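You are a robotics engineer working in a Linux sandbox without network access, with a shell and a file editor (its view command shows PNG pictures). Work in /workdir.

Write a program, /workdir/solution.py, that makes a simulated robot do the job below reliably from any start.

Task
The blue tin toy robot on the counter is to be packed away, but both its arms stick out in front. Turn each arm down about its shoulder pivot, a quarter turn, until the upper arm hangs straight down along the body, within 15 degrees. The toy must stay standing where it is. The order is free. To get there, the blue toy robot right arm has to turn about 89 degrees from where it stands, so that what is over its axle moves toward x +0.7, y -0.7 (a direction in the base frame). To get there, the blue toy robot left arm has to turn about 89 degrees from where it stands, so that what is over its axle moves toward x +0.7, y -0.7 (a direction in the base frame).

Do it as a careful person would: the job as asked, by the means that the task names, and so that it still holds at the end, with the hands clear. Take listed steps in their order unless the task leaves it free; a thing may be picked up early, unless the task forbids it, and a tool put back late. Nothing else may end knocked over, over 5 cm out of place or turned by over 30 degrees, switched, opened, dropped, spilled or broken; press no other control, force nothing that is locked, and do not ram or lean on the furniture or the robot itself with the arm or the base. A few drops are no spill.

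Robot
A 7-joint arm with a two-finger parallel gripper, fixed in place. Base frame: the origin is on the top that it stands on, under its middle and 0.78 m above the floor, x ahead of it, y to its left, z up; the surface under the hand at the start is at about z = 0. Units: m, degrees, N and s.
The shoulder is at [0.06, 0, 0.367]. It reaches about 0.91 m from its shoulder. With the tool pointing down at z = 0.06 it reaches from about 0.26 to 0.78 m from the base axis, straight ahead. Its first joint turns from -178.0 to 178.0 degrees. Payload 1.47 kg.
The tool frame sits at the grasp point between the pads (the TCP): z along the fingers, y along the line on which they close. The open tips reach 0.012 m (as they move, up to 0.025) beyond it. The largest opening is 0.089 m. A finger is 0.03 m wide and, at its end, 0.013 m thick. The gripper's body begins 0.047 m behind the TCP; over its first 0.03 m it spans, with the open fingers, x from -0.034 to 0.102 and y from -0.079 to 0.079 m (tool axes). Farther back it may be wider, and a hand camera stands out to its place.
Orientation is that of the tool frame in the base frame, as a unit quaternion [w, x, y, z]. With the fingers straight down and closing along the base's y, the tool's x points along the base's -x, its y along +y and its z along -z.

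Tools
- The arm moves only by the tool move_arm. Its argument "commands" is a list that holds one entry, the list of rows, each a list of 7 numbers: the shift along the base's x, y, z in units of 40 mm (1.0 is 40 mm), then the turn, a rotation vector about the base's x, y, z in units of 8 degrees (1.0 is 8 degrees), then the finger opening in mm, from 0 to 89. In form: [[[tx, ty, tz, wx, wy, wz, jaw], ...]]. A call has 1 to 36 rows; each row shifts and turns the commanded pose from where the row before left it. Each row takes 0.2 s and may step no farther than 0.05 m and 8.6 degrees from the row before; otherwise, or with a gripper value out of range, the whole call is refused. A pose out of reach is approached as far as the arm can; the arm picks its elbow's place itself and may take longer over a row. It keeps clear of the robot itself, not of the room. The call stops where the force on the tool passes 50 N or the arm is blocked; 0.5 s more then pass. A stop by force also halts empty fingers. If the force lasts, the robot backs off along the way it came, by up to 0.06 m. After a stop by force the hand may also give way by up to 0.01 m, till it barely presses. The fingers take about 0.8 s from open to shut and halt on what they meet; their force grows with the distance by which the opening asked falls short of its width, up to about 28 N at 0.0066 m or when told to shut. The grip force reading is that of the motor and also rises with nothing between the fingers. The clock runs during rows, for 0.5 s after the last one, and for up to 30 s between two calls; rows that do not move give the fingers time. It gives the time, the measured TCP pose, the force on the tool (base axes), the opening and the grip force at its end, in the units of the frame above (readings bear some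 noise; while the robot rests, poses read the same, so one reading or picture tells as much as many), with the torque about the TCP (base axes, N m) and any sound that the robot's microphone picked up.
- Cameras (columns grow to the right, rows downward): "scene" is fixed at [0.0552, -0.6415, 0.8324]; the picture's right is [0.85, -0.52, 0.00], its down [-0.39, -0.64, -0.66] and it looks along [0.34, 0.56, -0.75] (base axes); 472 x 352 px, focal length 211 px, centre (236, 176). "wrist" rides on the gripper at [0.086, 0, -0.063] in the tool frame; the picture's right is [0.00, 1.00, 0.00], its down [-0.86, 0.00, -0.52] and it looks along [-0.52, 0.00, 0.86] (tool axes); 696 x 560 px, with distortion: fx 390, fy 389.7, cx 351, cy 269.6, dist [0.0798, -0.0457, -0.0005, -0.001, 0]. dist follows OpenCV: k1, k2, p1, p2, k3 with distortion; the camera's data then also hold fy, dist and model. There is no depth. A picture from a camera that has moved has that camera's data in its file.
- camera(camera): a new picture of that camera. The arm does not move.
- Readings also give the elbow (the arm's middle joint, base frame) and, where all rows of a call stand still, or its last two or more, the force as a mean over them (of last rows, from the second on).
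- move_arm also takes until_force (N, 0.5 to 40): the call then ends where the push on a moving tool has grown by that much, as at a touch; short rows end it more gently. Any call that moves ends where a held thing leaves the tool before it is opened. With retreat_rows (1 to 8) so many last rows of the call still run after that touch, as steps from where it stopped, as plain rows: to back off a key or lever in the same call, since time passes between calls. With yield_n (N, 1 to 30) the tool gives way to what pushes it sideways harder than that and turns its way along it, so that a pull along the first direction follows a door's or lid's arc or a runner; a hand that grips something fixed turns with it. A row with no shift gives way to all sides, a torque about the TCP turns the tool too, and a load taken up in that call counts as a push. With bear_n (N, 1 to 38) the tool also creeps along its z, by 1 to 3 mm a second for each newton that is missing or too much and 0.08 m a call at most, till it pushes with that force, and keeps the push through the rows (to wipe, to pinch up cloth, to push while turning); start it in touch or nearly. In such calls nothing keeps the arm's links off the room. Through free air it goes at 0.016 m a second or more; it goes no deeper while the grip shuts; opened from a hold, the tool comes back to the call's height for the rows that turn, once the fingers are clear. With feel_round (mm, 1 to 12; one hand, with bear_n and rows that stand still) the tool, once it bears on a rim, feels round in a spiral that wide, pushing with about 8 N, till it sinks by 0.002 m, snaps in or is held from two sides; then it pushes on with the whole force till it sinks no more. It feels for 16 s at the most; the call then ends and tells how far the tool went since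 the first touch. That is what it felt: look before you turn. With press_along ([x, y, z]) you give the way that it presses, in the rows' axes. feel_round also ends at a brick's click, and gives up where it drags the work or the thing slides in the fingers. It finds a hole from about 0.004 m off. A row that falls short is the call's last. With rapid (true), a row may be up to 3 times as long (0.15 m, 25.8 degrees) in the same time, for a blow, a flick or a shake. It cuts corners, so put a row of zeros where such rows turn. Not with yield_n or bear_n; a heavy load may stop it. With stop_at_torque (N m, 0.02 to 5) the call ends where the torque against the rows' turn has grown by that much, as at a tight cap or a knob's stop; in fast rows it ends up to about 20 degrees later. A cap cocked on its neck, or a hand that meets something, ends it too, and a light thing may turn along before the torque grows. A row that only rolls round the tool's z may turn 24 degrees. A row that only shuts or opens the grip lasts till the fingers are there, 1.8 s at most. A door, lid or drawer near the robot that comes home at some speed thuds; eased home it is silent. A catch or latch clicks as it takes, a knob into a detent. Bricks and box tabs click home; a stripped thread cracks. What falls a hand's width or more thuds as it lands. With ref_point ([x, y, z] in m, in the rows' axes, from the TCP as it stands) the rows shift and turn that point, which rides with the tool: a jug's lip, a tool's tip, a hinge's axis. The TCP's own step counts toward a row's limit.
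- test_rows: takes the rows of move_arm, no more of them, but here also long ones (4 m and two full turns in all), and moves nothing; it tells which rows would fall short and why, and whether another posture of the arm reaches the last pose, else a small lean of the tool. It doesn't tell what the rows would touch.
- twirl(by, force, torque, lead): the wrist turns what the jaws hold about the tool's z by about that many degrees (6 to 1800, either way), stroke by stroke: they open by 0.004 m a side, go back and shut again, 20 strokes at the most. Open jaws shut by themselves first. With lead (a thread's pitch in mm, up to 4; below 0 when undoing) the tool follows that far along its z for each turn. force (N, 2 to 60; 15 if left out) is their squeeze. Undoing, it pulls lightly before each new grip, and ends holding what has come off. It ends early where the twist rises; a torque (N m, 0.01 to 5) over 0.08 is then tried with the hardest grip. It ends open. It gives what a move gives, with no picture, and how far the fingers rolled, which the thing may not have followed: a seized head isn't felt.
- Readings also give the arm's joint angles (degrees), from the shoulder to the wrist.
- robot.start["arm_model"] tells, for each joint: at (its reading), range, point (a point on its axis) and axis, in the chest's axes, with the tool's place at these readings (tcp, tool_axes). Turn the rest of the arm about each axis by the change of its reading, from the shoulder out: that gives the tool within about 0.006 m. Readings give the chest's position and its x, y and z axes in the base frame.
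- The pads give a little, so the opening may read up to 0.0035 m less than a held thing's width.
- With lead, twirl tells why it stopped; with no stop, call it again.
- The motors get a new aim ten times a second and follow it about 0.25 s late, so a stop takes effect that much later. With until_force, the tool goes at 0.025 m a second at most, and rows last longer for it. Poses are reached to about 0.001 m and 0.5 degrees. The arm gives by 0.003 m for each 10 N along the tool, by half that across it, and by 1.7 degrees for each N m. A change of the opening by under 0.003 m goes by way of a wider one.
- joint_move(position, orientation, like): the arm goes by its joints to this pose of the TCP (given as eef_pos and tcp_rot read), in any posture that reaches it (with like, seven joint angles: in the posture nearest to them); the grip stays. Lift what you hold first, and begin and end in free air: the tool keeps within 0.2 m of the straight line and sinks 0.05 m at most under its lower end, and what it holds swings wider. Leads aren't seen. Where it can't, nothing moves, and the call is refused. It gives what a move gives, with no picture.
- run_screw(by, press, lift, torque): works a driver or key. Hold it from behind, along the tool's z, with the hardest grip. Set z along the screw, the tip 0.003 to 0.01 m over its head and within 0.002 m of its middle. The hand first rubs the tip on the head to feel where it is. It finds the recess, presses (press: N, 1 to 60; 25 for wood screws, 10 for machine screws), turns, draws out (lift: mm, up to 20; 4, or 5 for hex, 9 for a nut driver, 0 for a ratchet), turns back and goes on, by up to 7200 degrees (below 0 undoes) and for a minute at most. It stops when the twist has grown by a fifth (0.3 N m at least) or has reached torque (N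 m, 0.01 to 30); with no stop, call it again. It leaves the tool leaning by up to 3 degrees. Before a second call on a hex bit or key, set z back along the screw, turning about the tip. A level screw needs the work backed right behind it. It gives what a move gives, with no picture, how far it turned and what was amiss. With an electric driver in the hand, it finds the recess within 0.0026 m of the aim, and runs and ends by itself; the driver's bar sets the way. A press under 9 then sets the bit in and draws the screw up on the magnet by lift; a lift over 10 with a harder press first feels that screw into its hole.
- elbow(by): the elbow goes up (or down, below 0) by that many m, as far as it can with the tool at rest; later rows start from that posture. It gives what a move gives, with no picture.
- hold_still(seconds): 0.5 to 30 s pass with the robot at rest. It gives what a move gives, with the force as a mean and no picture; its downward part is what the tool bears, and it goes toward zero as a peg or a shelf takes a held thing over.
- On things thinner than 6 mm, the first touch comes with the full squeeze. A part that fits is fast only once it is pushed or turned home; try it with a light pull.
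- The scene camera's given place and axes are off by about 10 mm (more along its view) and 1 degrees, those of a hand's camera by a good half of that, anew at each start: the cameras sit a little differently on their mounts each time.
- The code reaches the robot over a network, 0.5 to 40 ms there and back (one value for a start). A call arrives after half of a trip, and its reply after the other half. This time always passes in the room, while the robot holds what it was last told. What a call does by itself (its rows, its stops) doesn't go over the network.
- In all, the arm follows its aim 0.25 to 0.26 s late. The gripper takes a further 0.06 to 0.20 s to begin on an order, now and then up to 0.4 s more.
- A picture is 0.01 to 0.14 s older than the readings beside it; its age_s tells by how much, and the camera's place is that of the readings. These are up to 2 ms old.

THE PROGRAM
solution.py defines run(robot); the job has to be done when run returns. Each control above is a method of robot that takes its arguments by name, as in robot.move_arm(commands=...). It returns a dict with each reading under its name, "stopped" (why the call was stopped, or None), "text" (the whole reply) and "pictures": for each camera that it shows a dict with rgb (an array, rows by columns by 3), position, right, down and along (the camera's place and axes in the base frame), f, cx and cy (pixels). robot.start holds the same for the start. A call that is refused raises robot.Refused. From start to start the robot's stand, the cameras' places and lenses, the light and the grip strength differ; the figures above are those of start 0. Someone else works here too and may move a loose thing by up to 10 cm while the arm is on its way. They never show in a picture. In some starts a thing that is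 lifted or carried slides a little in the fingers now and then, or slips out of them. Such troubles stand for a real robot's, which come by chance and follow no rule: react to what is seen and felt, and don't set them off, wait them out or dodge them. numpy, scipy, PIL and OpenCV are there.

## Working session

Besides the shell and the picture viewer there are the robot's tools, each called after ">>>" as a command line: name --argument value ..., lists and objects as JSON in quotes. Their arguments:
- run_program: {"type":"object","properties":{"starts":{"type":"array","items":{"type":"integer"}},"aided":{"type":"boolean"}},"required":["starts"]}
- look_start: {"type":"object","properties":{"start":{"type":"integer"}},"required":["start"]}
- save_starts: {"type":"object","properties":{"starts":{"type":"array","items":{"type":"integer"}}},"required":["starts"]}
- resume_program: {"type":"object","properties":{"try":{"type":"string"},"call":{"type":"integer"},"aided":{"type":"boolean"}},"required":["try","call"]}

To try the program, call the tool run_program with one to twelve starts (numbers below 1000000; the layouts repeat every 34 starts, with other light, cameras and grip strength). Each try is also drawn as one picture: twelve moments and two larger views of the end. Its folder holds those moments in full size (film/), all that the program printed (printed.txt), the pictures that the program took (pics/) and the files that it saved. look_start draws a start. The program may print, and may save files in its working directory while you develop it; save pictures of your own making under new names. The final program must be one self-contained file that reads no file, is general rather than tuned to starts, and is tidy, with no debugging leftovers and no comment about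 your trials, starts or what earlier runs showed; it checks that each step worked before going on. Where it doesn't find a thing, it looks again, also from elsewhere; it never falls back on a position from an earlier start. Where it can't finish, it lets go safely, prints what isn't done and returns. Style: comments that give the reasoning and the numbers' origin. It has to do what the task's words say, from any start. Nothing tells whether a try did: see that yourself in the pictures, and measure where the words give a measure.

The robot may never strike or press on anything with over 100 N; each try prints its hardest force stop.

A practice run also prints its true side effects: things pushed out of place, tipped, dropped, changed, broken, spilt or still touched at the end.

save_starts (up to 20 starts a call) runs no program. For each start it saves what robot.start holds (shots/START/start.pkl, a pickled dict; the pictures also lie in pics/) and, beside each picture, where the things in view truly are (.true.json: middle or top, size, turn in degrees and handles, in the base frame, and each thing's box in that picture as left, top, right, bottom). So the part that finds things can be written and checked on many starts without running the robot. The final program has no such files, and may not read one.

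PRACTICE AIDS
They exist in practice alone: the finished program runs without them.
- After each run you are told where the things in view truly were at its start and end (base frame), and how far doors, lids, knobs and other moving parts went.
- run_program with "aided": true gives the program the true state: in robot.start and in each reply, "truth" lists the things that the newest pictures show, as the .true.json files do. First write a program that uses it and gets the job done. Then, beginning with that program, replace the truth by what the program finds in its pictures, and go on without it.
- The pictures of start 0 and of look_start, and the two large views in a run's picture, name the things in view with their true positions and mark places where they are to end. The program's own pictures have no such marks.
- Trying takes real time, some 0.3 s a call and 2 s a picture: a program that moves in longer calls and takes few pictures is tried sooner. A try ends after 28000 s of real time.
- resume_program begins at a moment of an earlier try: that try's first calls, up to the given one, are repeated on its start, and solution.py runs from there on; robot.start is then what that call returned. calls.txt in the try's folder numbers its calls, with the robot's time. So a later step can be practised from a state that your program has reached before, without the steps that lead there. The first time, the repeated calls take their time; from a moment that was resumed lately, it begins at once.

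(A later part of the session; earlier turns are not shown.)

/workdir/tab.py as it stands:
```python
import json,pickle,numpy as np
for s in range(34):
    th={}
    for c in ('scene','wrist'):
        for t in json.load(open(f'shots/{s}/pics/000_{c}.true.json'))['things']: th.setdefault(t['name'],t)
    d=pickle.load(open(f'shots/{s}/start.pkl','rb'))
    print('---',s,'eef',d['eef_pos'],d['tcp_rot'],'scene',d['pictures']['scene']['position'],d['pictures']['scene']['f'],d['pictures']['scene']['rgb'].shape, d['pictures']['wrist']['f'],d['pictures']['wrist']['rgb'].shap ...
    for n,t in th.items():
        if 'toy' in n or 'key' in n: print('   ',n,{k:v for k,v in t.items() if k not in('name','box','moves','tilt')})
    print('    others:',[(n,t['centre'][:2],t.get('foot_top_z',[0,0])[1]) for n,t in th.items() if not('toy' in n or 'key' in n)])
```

```bash
cd /workdir; python tab.py | grep -E "^---|toy robot \{|right arm" | cut -c1-170 | tail -42; python tab.py | grep right | sed 's/.*axis/axis/' | sort | uniq -c
```

```text
    blue toy robot right arm {'centre': [0.518, -0.133, 0.203], 'axis': [-0.71, -0.71, 0.0], 'pivot': [0.497, -0.111, 0.205], 'now': 89.1, 'shut_open': [0.0, 120.0]}
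    blue toy robot {'centre': [0.539, -0.072, 0.145], 'size': [0.088, 0.078, 0.289], 'yaw': 45.0, 'foot_top_z': [0.0, 0.289]}
--- 20 eef [0.3854, -0.2409, 0.4342] [0.0, 0.0, 1.0, 0.0] scene [0.0493 0.6371 0.8361] 231.9 (352, 472, 3) 390.0 (560, 696, 3)
    blue toy robot right arm {'centre': [0.518, -0.133, 0.203], 'axis': [-0.71, -0.71, 0.0], 'pivot': [0.497, -0.111, 0.205], 'now': 89.1, 'shut_open': [0.0, 120.0]}
    blue toy robot {'centre': [0.539, -0.072, 0.145], 'size': [0.088, 0.078, 0.289], 'yaw': 45.0, 'foot_top_z': [0.0, 0.289]}
--- 21 eef [0.4963, -0.0361, 0.3909] [0.0, 0.0, 1.0, 0.0] scene [0.0476 0.6398 0.833 ] 179.8 (352, 472, 3) 390.0 (560, 696, 3)
    blue toy robot right arm {'centre': [0.518, -0.133, 0.203], 'axis': [-0.71, -0.71, 0.0], 'pivot': [0.497, -0.111, 0.205], 'now': 89.1, 'shut_open': [0.0, 120.0]}
    blue toy robot {'centre': [0.539, -0.072, 0.145], 'size': [0.088, 0.078, 0.289], 'yaw': 45.0, 'foot_top_z': [0.0, 0.289]}
--- 22 eef [0.4357, -0.1557, 0.3793] [0.0, 0.0, 1.0, 0.0] scene [0.0573 0.4881 0.678 ] 225.7 (352, 472, 3) 390.0 (560, 696, 3)
    blue toy robot right arm {'centre': [0.518, -0.133, 0.203], 'axis': [-0.71, -0.71, 0.0], 'pivot': [0.497, -0.111, 0.205], 'now': 89.1, 'shut_open': [0.0, 120.0]}
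    blue toy robot {'centre': [0.539, -0.072, 0.145], 'size': [0.088, 0.078, 0.289], 'yaw': 45.0, 'foot_top_z': [0.0, 0.289]}
--- 23 eef [0.4103, 0.2333, 0.3541] [0.0, 0.0, 1.0, 0.0] scene [ 0.395  -0.6389  0.675 ] 185.7 (352, 472, 3) 390.0 (560, 696, 3)
    blue toy robot right arm {'centre': [0.518, -0.133, 0.203], 'axis': [-0.71, -0.71, 0.0], 'pivot': [0.497, -0.111, 0.205], 'now': 89.1, 'shut_open': [0.0, 120.0]}
    blue toy robot {'centre': [0.539, -0.072, 0.145], 'size': [0.088, 0.078, 0.289], 'yaw': 45.0, 'foot_top_z': [0.0, 0.289]}
--- 24 eef [0.3886, 0.0543, 0.3582] [0.0, 0.0, 1.0, 0.0] scene [ 0.3955 -0.6374  0.6769] 185.4 (352, 472, 3) 390.0 (560, 696, 3)
    blue toy robot right arm {'centre': [0.518, -0.133, 0.203], 'axis': [-0.71, -0.71, 0.0], 'pivot': [0.497, -0.111, 0.205], 'now': 89.1, 'shut_open': [0.0, 120.0]}
    blue toy robot {'centre': [0.539, -0.072, 0.145], 'size': [0.088, 0.078, 0.289], 'yaw': 45.0, 'foot_top_z': [0.0, 0.289]}
--- 25 eef [0.4037, 0.2262, 0.3633] [0.0, 0.0, 1.0, 0.0] scene [ 0.4012 -0.6358  0.6788] 214.9 (352, 472, 3) 390.0 (560, 696, 3)
    blue toy robot right arm {'centre': [0.518, -0.133, 0.203], 'axis': [-0.71, -0.71, 0.0], 'pivot': [0.497, -0.111, 0.205], 'now': 89.1, 'shut_open': [0.0, 120.0]}
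    blue toy robot {'centre': [0.539, -0.072, 0.145], 'size': [0.088, 0.078, 0.289], 'yaw': 45.0, 'foot_top_z': [0.0, 0.289]}
--- 26 eef [0.4462, 0.1227, 0.3349] [0.0, 0.0, 1.0, 0.0] scene [ 0.4084 -0.6409  0.6753] 210.6 (352, 472, 3) 390.0 (560, 696, 3)
    blue toy robot right arm {'centre': [0.518, -0.133, 0.203], 'axis': [-0.71, -0.71, 0.0], 'pivot': [0.497, -0.111, 0.205], 'now': 89.1, 'shut_open': [0.0, 120.0]}
    blue toy robot {'centre': [0.539, -0.072, 0.145], 'size': [0.088, 0.078, 0.289], 'yaw': 45.0, 'foot_top_z': [0.0, 0.289]}
--- 27 eef [0.4982, -0.0531, 0.4361] [0.0, 0.001, 1.0, -0.001] scene [0.0507 0.6374 0.8355] 194.7 (352, 472, 3) 390.0 (560, 696, 3)
    blue toy robot right arm {'centre': [0.518, -0.133, 0.203], 'axis': [-0.71, -0.71, 0.0], 'pivot': [0.497, -0.111, 0.205], 'now': 89.1, 'shut_open': [0.0, 120.0]}
    blue toy robot {'centre': [0.539, -0.072, 0.145], 'size': [0.088, 0.078, 0.289], 'yaw': 45.0, 'foot_top_z': [0.0, 0.289]}
--- 28 eef [0.4262, 0.3154, 0.422] [0.0, 0.0, 1.0, 0.0] scene [0.0619 0.4969 0.675 ] 186.2 (352, 472, 3) 390.0 (560, 696, 3)
    blue toy robot right arm {'centre': [0.518, -0.133, 0.203], 'axis': [-0.71, -0.71, 0.0], 'pivot': [0.497, -0.111, 0.205], 'now': 89.1, 'shut_open': [0.0, 120.0]}
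--- 29 eef [0.4444, 0.2502, 0.4157] [0.0, 0.001, 1.0, 0.0] scene [0.064  0.6454 0.6805] 209.0 (352, 472, 3) 390.0 (560, 696, 3)
    blue toy robot right arm {'centre': [0.518, -0.133, 0.203], 'axis': [-0.71, -0.71, 0.0], 'pivot': [0.497, -0.111, 0.205], 'now': 89.1, 'shut_open': [0.0, 120.0]}
    blue toy robot {'centre': [0.539, -0.072, 0.145], 'size': [0.088, 0.078, 0.289], 'yaw': 45.0, 'foot_top_z': [0.0, 0.289]}
--- 30 eef [0.3904, 0.1704, 0.3993] [0.0, 0.0, 1.0, 0.0] scene [ 0.3939 -0.6376  0.6778] 195.9 (352, 472, 3) 390.0 (560, 696, 3)
    blue toy robot right arm {'centre': [0.518, -0.133, 0.203], 'axis': [-0.71, -0.71, 0.0], 'pivot': [0.497, -0.111, 0.205], 'now': 89.1, 'shut_open': [0.0, 120.0]}
    blue toy robot {'centre': [0.539, -0.072, 0.145], 'size': [0.088, 0.078, 0.289], 'yaw': 45.0, 'foot_top_z': [0.0, 0.289]}
--- 31 eef [0.4753, 0.0892, 0.3386] [0.0, 0.0, 1.0, 0.0] scene [ 0.229  -0.4899  0.6771] 241.1 (352, 472, 3) 390.0 (560, 696, 3)
    blue toy robot right arm {'centre': [0.518, -0.133, 0.203], 'axis': [-0.71, -0.71, 0.0], 'pivot': [0.497, -0.111, 0.205], 'now': 89.1, 'shut_open': [0.0, 120.0]}
    blue toy robot {'centre': [0.539, -0.072, 0.145], 'size': [0.088, 0.078, 0.289], 'yaw': 45.0, 'foot_top_z': [0.0, 0.289]}
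--- 32 eef [0.3709, 0.2768, 0.4422] [0.0, 0.0, 1.0, 0.0] scene [0.0599 0.4941 0.8341] 184.1 (352, 472, 3) 390.0 (560, 696, 3)
    blue toy robot right arm {'centre': [0.518, -0.133, 0.203], 'axis': [-0.71, -0.71, 0.0], 'pivot': [0.497, -0.111, 0.205], 'now': 89.1, 'shut_open': [0.0, 120.0]}
--- 33 eef [0.3989, 0.235, 0.412] [0.0, 0.0, 1.0, 0.0] scene [0.0595 0.6389 0.6804] 225.4 (352, 472, 3) 390.0 (560, 696, 3)
    blue toy robot right arm {'centre': [0.518, -0.133, 0.203], 'axis': [-0.71, -0.71, 0.0], 'pivot': [0.497, -0.111, 0.205], 'now': 89.1, 'shut_open': [0.0, 120.0]}
    blue toy robot {'centre': [0.539, -0.072, 0.145], 'size': [0.088, 0.078, 0.289], 'yaw': 45.0, 'foot_top_z': [0.0, 0.289]}
      4 axis': [-0.71, -0.71, 0.0], 'pivot': [0.462, -0.076, 0.205], 'now': 89.1, 'shut_open': [0.0, 120.0]}
     26 axis': [-0.71, -0.71, 0.0], 'pivot': [0.497, -0.111, 0.205], 'now': 89.1, 'shut_open': [0.0, 120.0]}
      4 axis': [-0.71, -0.71, 0.0], 'pivot': [0.497, -0.182, 0.205], 'now': 89.1, 'shut_open': [0.0, 120.0]}
```

View /workdir/m_wrist0.png

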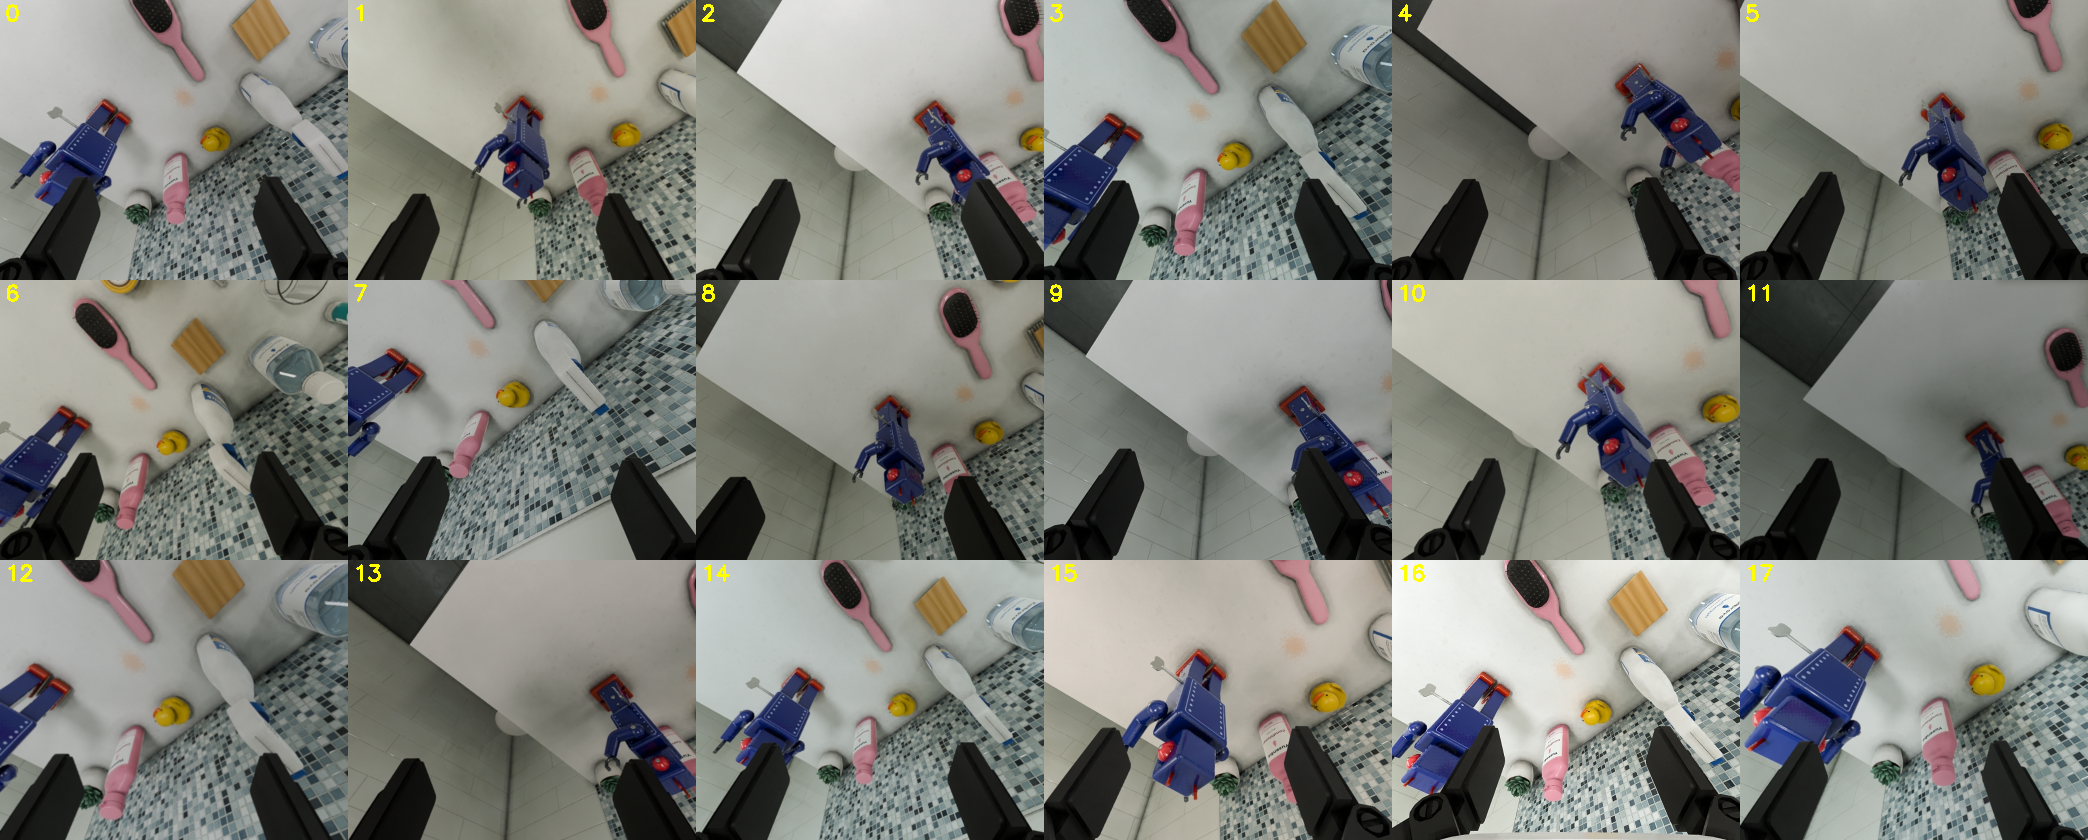

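View /workdir/m_wrist1.png

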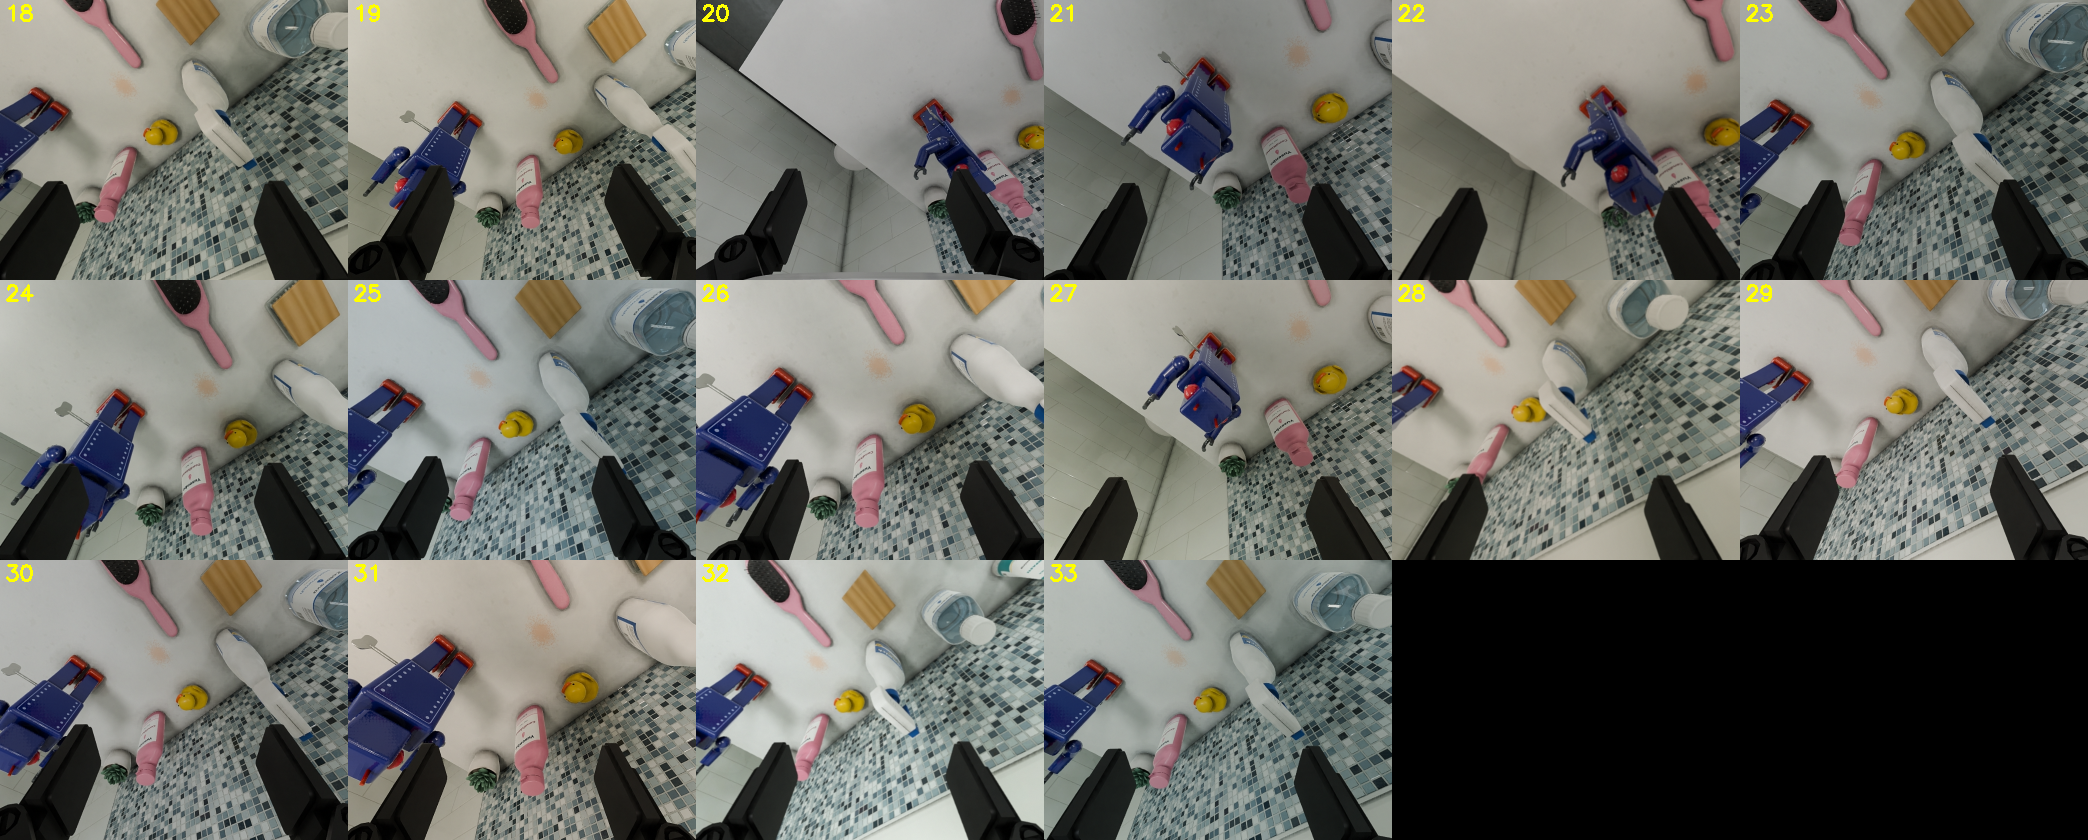

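View /workdir/m_scene0.png

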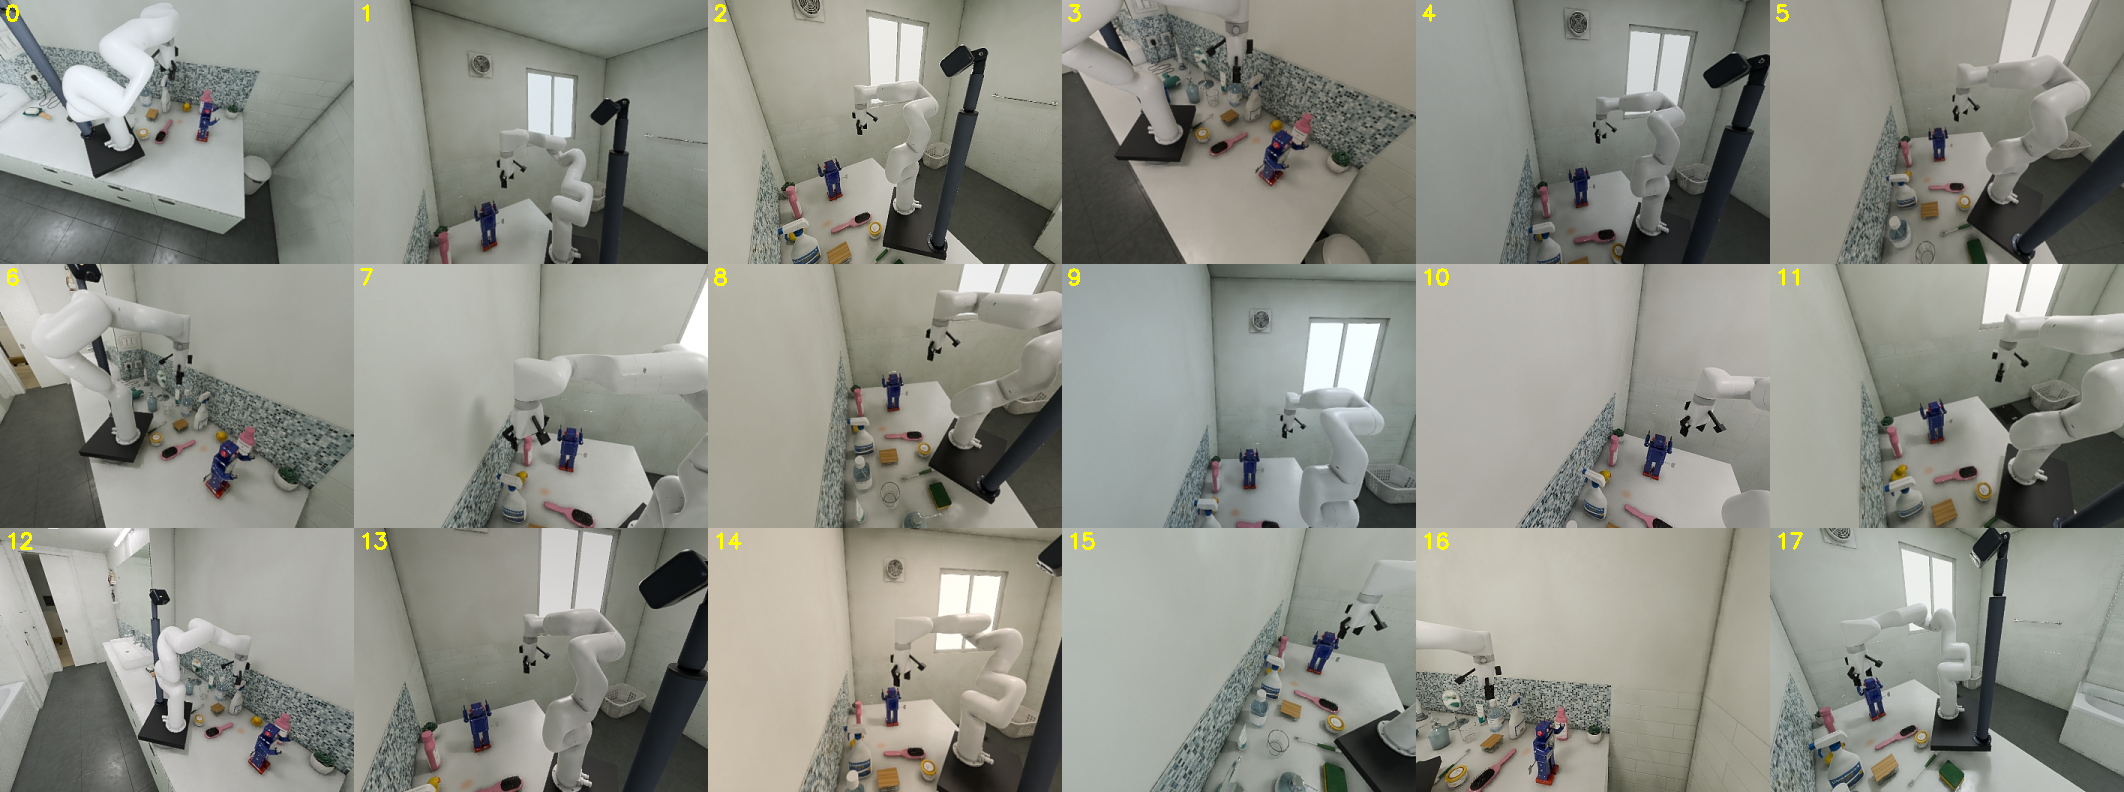

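```bash
cd /workdir; cat > lib.py <<'E'
import numpy as np, pickle
from scipy.spatial.transform import Rotation as Rot
def quat2R(q): return Rot.from_quat([q[1],q[2],q[3],q[0]]).as_matrix()
def R2quat(R):
    q=Rot.from_matrix(R).as_quat(); return [float(q[3]),float(q[0]),float(q[1]),float(q[2])]
def unit(v): v=np.asarray(v,float); return v/np.linalg.norm(v)
CAM=np.array([0.086,0,-0.063]); CAX=np.array([[0,1,0],[-0.856,0,-0.517],[-0.517,0,0.856]]).T
def view_pose(eye,target,right):
    a=unit(np.array(target)-eye); r=unit(right-a*(a@right)); d=np.cross(a,r)
    R=np.column_stack([r,d,a])@np.linalg.inv(CAX)
    R=Rot.from_matrix(R).as_matrix()
    return eye-R@CAM,R
def rows_to(p0,R0,p1,R1,jaw,step=0.035,ang=7.5):
    rv=Rot.from_matrix(R1@R0.T).as_rotvec(degrees=True)
    n=int(max(1,np.ceil(np.linalg.norm(p1-p0)/step),np.ceil(np.linalg.norm(rv)/ang)))
    return [[*map(float,(p1-p0)/n/0.04),*map(float,rv/n/8),jaw]]*n
class Arm:
    def __init__(s,robot): s.r=robot; s.last=robot.start; s.p=np.array(s.last['eef_pos']); s.R=quat2R(s.last['tcp_rot'])
    def go(s,p,R,jaw=89,**k):
        rows=rows_to(s.p,s.R,np.array(p),R,jaw,**k)
        for i in range(0,len(rows),36):
            s.last=s.r.move_arm(commands=[rows[i:i+36]])
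        s.p=np.array(s.last['eef_pos']); s.R=quat2R(s.last['tcp_rot'])
        print('go',np.round(p,3),'->',s.p,'err',np.round(Rot.from_matrix(R@s.R.T).magnitude()*57.3,1),s.last['stopped'],s.last['joint angles'])
        return s.last
E
cat > ex1.py <<'E'
def run(robot):
    a=Arm(robot)
    F=unit([1,-1,0]); L=unit([1,1,0]); Z=np.array([0,0,1.])
    c=np.array([0.5375,-0.071,0])
    P=lambda f,l,z: c+f*F+l*L+z*Z
    shots=[]
    def snap():
        r=robot.camera(camera='wrist'); shots.append(r); 
    a.go(a.p+[0,0,0.05],a.R)
    views=[(P(-0.15,0,0.47),P(0.0,0,0.2),L),(P(0,0,0.48),P(0.02,0,0.2),L),(P(0.02,-0.15,0.46),P(0.02,0,0.2),F*-1*-1),
      (P(0.02,-0.25,0.36),P(0.02,0,0.2),F),(P(0.02,-0.30,0.25),P(0.02,0,0.17),F)]
    for e,t,r in views:
        p,R=view_pose(e,t,r)
        print(np.round(R,2).tolist())
        print(robot.test_rows(commands=[rows_to(a.p,a.R,p,R,89)[:36]])['text'])
        a.go(p,R); snap()
    print(a.last['text']); print(a.last.keys(), a.last['pictures'].keys()); print(shots[-1].keys())
    pickle.dump(shots,open('shots.pkl','wb'))
E
cat lib.py ex1.py > solution.py
python - <<'E'
from lib import *
F=unit([1,-1,0]); L=unit([1,1,0]); Z=np.array([0,0,1.])
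c=np.array([0.5375,-0.071,0])
P=lambda f,l,z: c+f*F+l*L+z*Z
for e,t,r in [(P(-0.15,0,0.47),P(0.0,0,0.2),L),(P(0,0,0.48),P(0.02,0,0.2),L),(P(0.02,-0.15,0.46),P(0.02,0,0.2),F),(P(0.02,-0.15,0.46),P(0.02,0,0.2),-F),
      (P(0.02,-0.25,0.36),P(0.02,0,0.2),-F),(P(0.02,-0.30,0.25),P(0.02,0,0.17),-F),(P(0.02,-0.30,0.25),P(0.02,0,0.17),F)]:
    p,R=view_pose(e,t,r); B=np.array([F,L,Z])
    print(np.round(B@(p-c),3),'x',np.round(B@R[:,0],2),'z',np.round(B@R[:,2],2))
E
```

```text
[-0.066 -0.     0.404] x [-1.    0.    0.04] z [-0.04  0.   -1.  ]
[0.048 0.    0.385] x [-0.89  0.    0.45] z [-0.45 -0.   -0.89]
[ 0.02  -0.136  0.354] x [-0.    0.48  0.88] z [ 0.    0.88 -0.48]
[ 0.02  -0.065  0.395] x [-0.   -1.    0.02] z [ 0.   -0.02 -1.  ]
[ 0.02  -0.145  0.342] x [-0.   -0.9  -0.44] z [ 0.    0.44 -0.9 ]
[ 0.02  -0.194  0.264] x [-0.   -0.72 -0.69] z [ 0.    0.69 -0.72]
[ 0.02  -0.216  0.185] x [-0.   -0.28  0.96] z [0.   0.96 0.28]
```

```bash
cd /workdir; cat > ex1.py <<'E'
def run(robot):
    a=Arm(robot)
    F=unit([1,-1,0]); L=unit([1,1,0]); Z=np.array([0,0,1.])
    c=np.array([0.5375,-0.071,0])
    P=lambda f,l,z: c+f*F+l*L+z*Z
    shots=[]
    def snap():
        r=robot.camera(camera='wrist'); shots.append(r); 
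    views=[(P(-0.15,0,0.47),P(0.0,0,0.2),L),(P(0,0,0.48),P(0.02,0,0.2),L),(P(0.02,0,0.48),P(0.02,0,0.2),-F),(P(0.02,-0.15,0.46),P(0.02,0,0.2),-F),
      (P(0.02,-0.25,0.36),P(0.02,0,0.2),-F),(P(0.02,-0.30,0.22),P(0.02,0,0.17),-F),(P(0.15,-0.22,0.30),P(0.02,0,0.19),-F)]
    for e,t,r in views:
        p,R=view_pose(e,t,r)
        print(robot.test_rows(commands=[rows_to(a.p,a.R,p,R,89)[:36]])['text'])
        a.go(p,R); snap()
    print(a.last['text']); print(a.last.keys(), a.last['pictures'].keys()); print(shots[-1].keys())
    pickle.dump(shots,open('shots.pkl','wb'))
E
cat lib.py ex1.py > solution.py
```

```text
(no output)
```

>>> run_program --starts '[2]' --aided true

```text
start 2: the program ran to its end; ended at 13 s after 21 calls; force stops 0; side effects: none; picture: runs/004_start2/film.png
truly, at the start (base frame, m): blue toy robot right arm middle [0.518, -0.133, 0.203], turned to 89.1 degrees (shut 0.0, open 120.0); blue toy robot left arm middle [0.6, -0.051, 0.203], turned to 89.1 degrees (shut 0.0, open 120.0); winding key middle [0.468, -0.118, 0.135], turned to -0.0 degrees (shut 0.0, open 360.0); blue toy robot middle [0.539, -0.072, 0.145], turned 45.0 degrees
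truly, at the end (base frame, m): blue toy robot right arm middle [0.518, -0.133, 0.203], turned to 89.1 degrees (shut 0.0, open 120.0); blue toy robot left arm middle [0.6, -0.051, 0.203], turned to 89.1 degrees (shut 0.0, open 120.0); winding key middle [0.468, -0.118, 0.135], turned to -0.0 degrees (shut 0.0, open 360.0); blue toy robot middle [0.539, -0.072, 0.145], turned 45.0 degrees; conditioner bottle flip lid middle [0.686, 0.106, 0.2], turned to -0.0 degrees (shut 0.0, open 150.0); conditioner bottle middle [0.686, 0.106, 0.097], turned -45.0 degrees
truly, parts that move: blue toy robot right arm turns from 0 (shut) to 120 (open) degrees: 89.1 at the start, 89.1 to 89.1 on the way, 89.1 at the end; blue toy robot left arm turns from 0 (shut) to 120 (open) degrees: 89.1 at the start, 89.1 to 89.1 on the way, 89.1 at the end; winding key turns from 0 (shut) to 360 (open) degrees: -0 at the start, -0 to -0 on the way, -0 at the end; conditioner bottle flip lid turns from 0 (shut) to 150 (open) degrees: -0 at the start, -0 to -0 on the way, -0 at the end; spray bottle trigger turns from 0 (shut) to 20 (open) degrees: -0 at the start, -0 to -0 on the way, -0 at the end
every row is in reach
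go [ 0.491 -0.024  0.404] -> [ 0.4902 -0.0249  0.4028] err 0.1 None [-110.8, -66.3, 61.0, 107.5, 56.9, 109.5, 175.3]
would fall short: row 4 (row 4: joint 7 at its end (1 is at the shoulder); short by 0.014 m and 3.0 degrees; another posture of the arm reaches the last pose)
go [ 0.571 -0.105  0.385] -> [ 0.5622 -0.0969  0.3865] err 2.2 None [-162.5, -78.4, 57.1, 63.1, 91.9, 149.1, 175.3]
every row is in reach
go [ 0.581 -0.056  0.382] -> [ 0.5813 -0.0565  0.3815] err 0.4 None [-149.9, -92.3, 39.9, 61.7, 78.4, 137.7, 85.4]
every row is in reach
go [ 0.505 -0.131  0.395] -> [ 0.5054 -0.1307  0.3946] err 0.6 None [-148.0, -94.4, 42.3, 100.8, 83.7, 137.3, 64.7]
every row is in reach
go [ 0.449 -0.188  0.342] -> [ 0.4494 -0.1906  0.3419] err 0.4 None [-152.4, -90.9, 54.7, 122.4, 92.7, 139.1, 49.9]
every row is in reach
go [ 0.413 -0.224  0.244] -> [ 0.4133 -0.2203  0.2451] err 0.1 None [-161.5, -87.4, 76.9, 132.5, 104.7, 142.8, 34.2]
every row is in reach
go [ 0.523 -0.232  0.298] -> [ 0.5225 -0.2317  0.2984] err 0.3 None [-174.3, -82.9, 71.5, 82.8, 99.0, 144.2, 43.2]
t: 12.7
eef_pos: [0.5225, -0.2317, 0.2984]
tcp_rot: [0.185, -0.521, 0.793, 0.255]
force: [-1.1, -0.8, -1.0]
torque: [0.01, -0.05, -0.06]
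gripper_width: 0.0886
finger_force: 0.2
joint angles: [-174.3, -82.9, 71.5, 82.8, 99.0, 144.2, 43.2]
elbow: [0.3503, -0.0212, 0.4182]
joints allow a turn about the tool's z of: [130.0, -210.0]
chest position: [0.0001, 0.0001, 0.3669]
chest axes: [[1.0, 0.0001, 0.0], [-0.0001, 1.0, 0.0], [0.0, 0.0, 1.0]]
dict_keys(['stopped', 'text', 't', 'eef_pos', 'tcp_rot', 'force', 'torque', 'gripper_width', 'finger_force', 'joint angles', 'elbow', "joints allow a turn about the tool's z of", 'chest position', 'chest axes', 'truth', 'pictures']) dict_keys([])
dict_keys(['stopped', 'text', 'taken', 'truth', 'pictures'])
```

```bash
cd /workdir; ls -R runs/004_start2; cat runs/004_start2/calls.txt
```

```text
runs/004_start2:
calls.txt
film
film.png
pics
printed.txt
shots.pkl
solution.py

runs/004_start2/film:
00_0s.png
01_0s.png
02_7s.png
03_7s.png
04_7s.png
05_7s.png
06_13s.png
07_13s.png
08_13s.png
09_13s.png
10_13s.png
11_13s.png

runs/004_start2/pics:
000_scene.json
000_scene.png
000_wrist.json
000_wrist.png
003_wrist.json
003_wrist.png
006_wrist.json
006_wrist.png
010_wrist.json
010_wrist.png
013_wrist.json
013_wrist.png
016_wrist.json
016_wrist.png
019_wrist.json
019_wrist.png
023_wrist.json
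023_wrist.png
1 0.1 s test_rows
2 2.2 s move_arm
3 2.2 s camera
4 2.3 s test_rows
5 3.9 s move_arm
6 3.9 s camera
7 3.9 s test_rows
8 6.8 s move_arm
9 6.9 s camera
10 6.9 s test_rows
11 8.4 s move_arm
12 8.4 s camera
13 8.4 s test_rows
14 9.7 s move_arm
15 9.7 s camera
16 9.8 s test_rows
17 11.2 s move_arm
18 11.2 s camera
19 11.2 s test_rows
20 12.7 s move_arm
21 12.7 s camera
```

View /workdir/runs/004_start2/film.png

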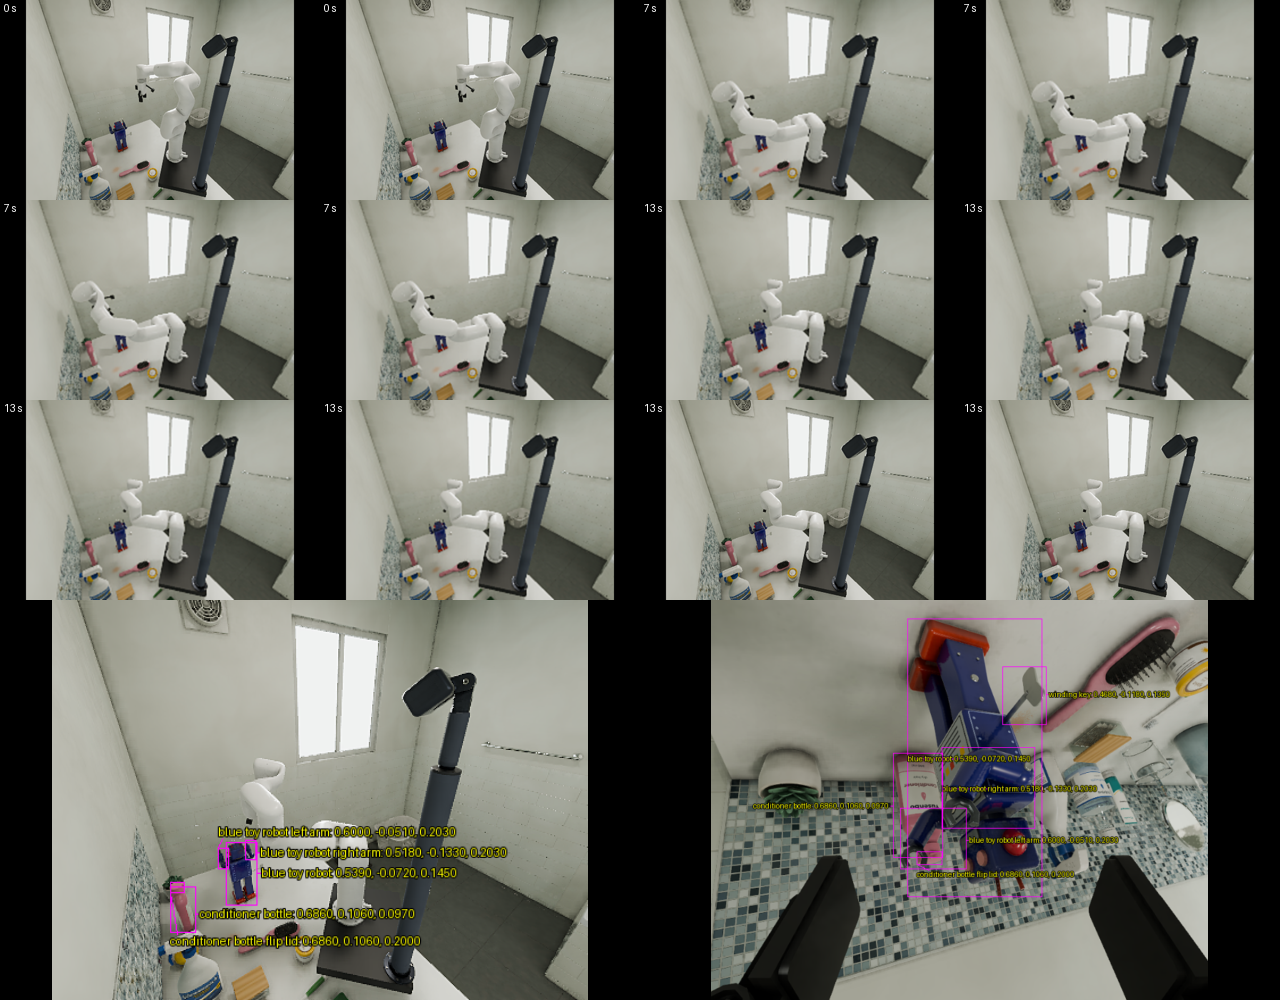

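```bash
cd /workdir; python - <<'E'
import cv2,numpy as np,glob
fs=sorted(glob.glob('runs/004_start2/pics/*wrist.png'))[1:]
ims=[cv2.imread(f)[::-1,::-1] for f in fs]; ims.append(ims[0]*0)
cv2.imwrite('a.png',np.vstack([np.hstack(ims[:2]),np.hstack(ims[2:4])]))
cv2.imwrite('b.png',np.vstack([np.hstack(ims[4:6]),np.hstack(ims[6:8])]))
E
python - <<'E'
import pickle
for s in range(34):
    d=pickle.load(open(f'/workdir/shots/{s}/start.pkl','rb')); print(s,d['joint angles'],d['elbow'])
E
```

```text
0 [75.1, -49.0, -45.3, 126.6, -32.5, 92.0, -139.8] [0.0423, -0.1996, 0.588]
1 [71.1, -60.3, -42.3, 124.8, -37.1, 104.2, -143.7] [0.0176, -0.2363, 0.5438]
2 [-43.7, -16.4, 5.3, 115.4, 1.5, 80.9, 141.2] [0.0386, 0.025, 0.6632]
3 [65.2, -36.7, -38.1, 136.7, -22.4, 74.9, -140.8] [0.032, -0.1436, 0.63]
4 [-47.6, -8.2, 16.4, 108.6, 2.4, 79.3, 148.2] [0.0746, 0.0033, 0.6616]
5 [-43.0, -21.1, 18.6, 125.5, 6.8, 74.6, 152.6] [0.0273, 0.0531, 0.659]
6 [54.6, -36.9, -18.2, 136.0, -11.0, 79.6, -138.1] [-0.0048, -0.1187, 0.6316]
7 [31.7, -4.8, 6.1, 104.6, 0.5, 80.1, -142.2] [0.0808, 0.0204, 0.6638]
8 [-35.3, -33.3, 5.8, 127.7, 3.2, 85.5, 149.3] [-0.0358, 0.0714, 0.6379]
9 [-45.6, -1.0, -1.9, 109.6, 0.0, 71.4, 132.5] [0.0932, -0.0337, 0.6604]
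10 [-40.9, -22.7, 20.7, 130.0, 8.3, 71.6, 155.7] [0.0247, 0.0604, 0.6555]
11 [-60.2, -26.6, 5.8, 128.9, 2.7, 77.6, 124.4] [0.0244, 0.0745, 0.6532]
12 [52.2, -12.7, -19.2, 126.4, -4.5, 65.7, -144.6] [0.0679, -0.0225, 0.6647]
13 [-44.3, -11.6, -2.4, 114.9, -0.5, 76.7, 133.5] [0.0524, 0.0054, 0.6656]
14 [62.2, -37.3, -27.7, 126.2, -16.4, 87.9, -139.8] [0.016, -0.1369, 0.6267]
15 [70.0, -46.7, -59.6, 130.8, -39.6, 80.2, -151.5] [0.0332, -0.1993, 0.5855]
16 [63.7, -33.2, -30.6, 133.3, -16.6, 76.7, -138.7] [0.0294, -0.1218, 0.6377]
17 [89.6, -34.9, -68.7, 121.3, -33.4, 75.6, -145.6] [0.1103, -0.1503, 0.6177]
18 [38.8, -9.6, -3.7, 113.6, -0.7, 75.9, -144.7] [0.0643, 0.0009, 0.6669]
19 [65.3, -37.8, -36.9, 130.2, -21.8, 82.3, -142.2] [0.0253, -0.1454, 0.6253]
20 [-42.9, -14.5, 5.6, 114.4, 1.4, 80.1, 142.2] [0.0457, 0.0183, 0.6644]
21 [84.4, -38.1, -69.0, 112.7, -35.4, 84.2, -155.6] [0.0901, -0.1714, 0.6091]
22 [-52.3, -15.5, 26.7, 122.6, 7.3, 71.4, 151.2] [0.0588, 0.0407, 0.6598]
23 [44.6, -10.4, -10.2, 123.4, -2.0, 66.9, -144.7] [0.0643, -0.007, 0.6647]
24 [70.7, -45.3, -47.0, 136.1, -31.8, 80.2, -140.3] [0.0375, -0.1845, 0.6]
25 [50.9, -12.9, -16.1, 124.0, -3.8, 68.5, -143.4] [0.0617, -0.0218, 0.6653]
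26 [93.2, -34.2, -64.1, 127.0, -32.1, 72.5, -135.6] [0.1151, -0.142, 0.6224]
27 [85.2, -37.7, -67.6, 104.8, -34.5, 91.3, -158.2] [0.0967, -0.1687, 0.6108]
28 [34.7, 0.7, 6.1, 100.5, -0.1, 78.8, -139.2] [0.1015, 0.0361, 0.6584]
29 [29.6, -4.1, 3.4, 106.9, 0.2, 77.1, -147.0] [0.0867, 0.0167, 0.6617]
30 [59.5, -23.8, -26.7, 125.5, -10.8, 76.2, -142.7] [0.0388, -0.0721, 0.6561]
31 [93.5, -32.7, -69.2, 122.8, -32.0, 72.9, -141.8] [0.1183, -0.1407, 0.6237]
32 [37.6, -12.1, 3.6, 110.9, 0.8, 81.2, -139.0] [0.0497, -0.0043, 0.6669]
33 [48.4, -13.3, -12.1, 116.6, -2.8, 76.4, -142.7] [0.0572, -0.0224, 0.666]
```

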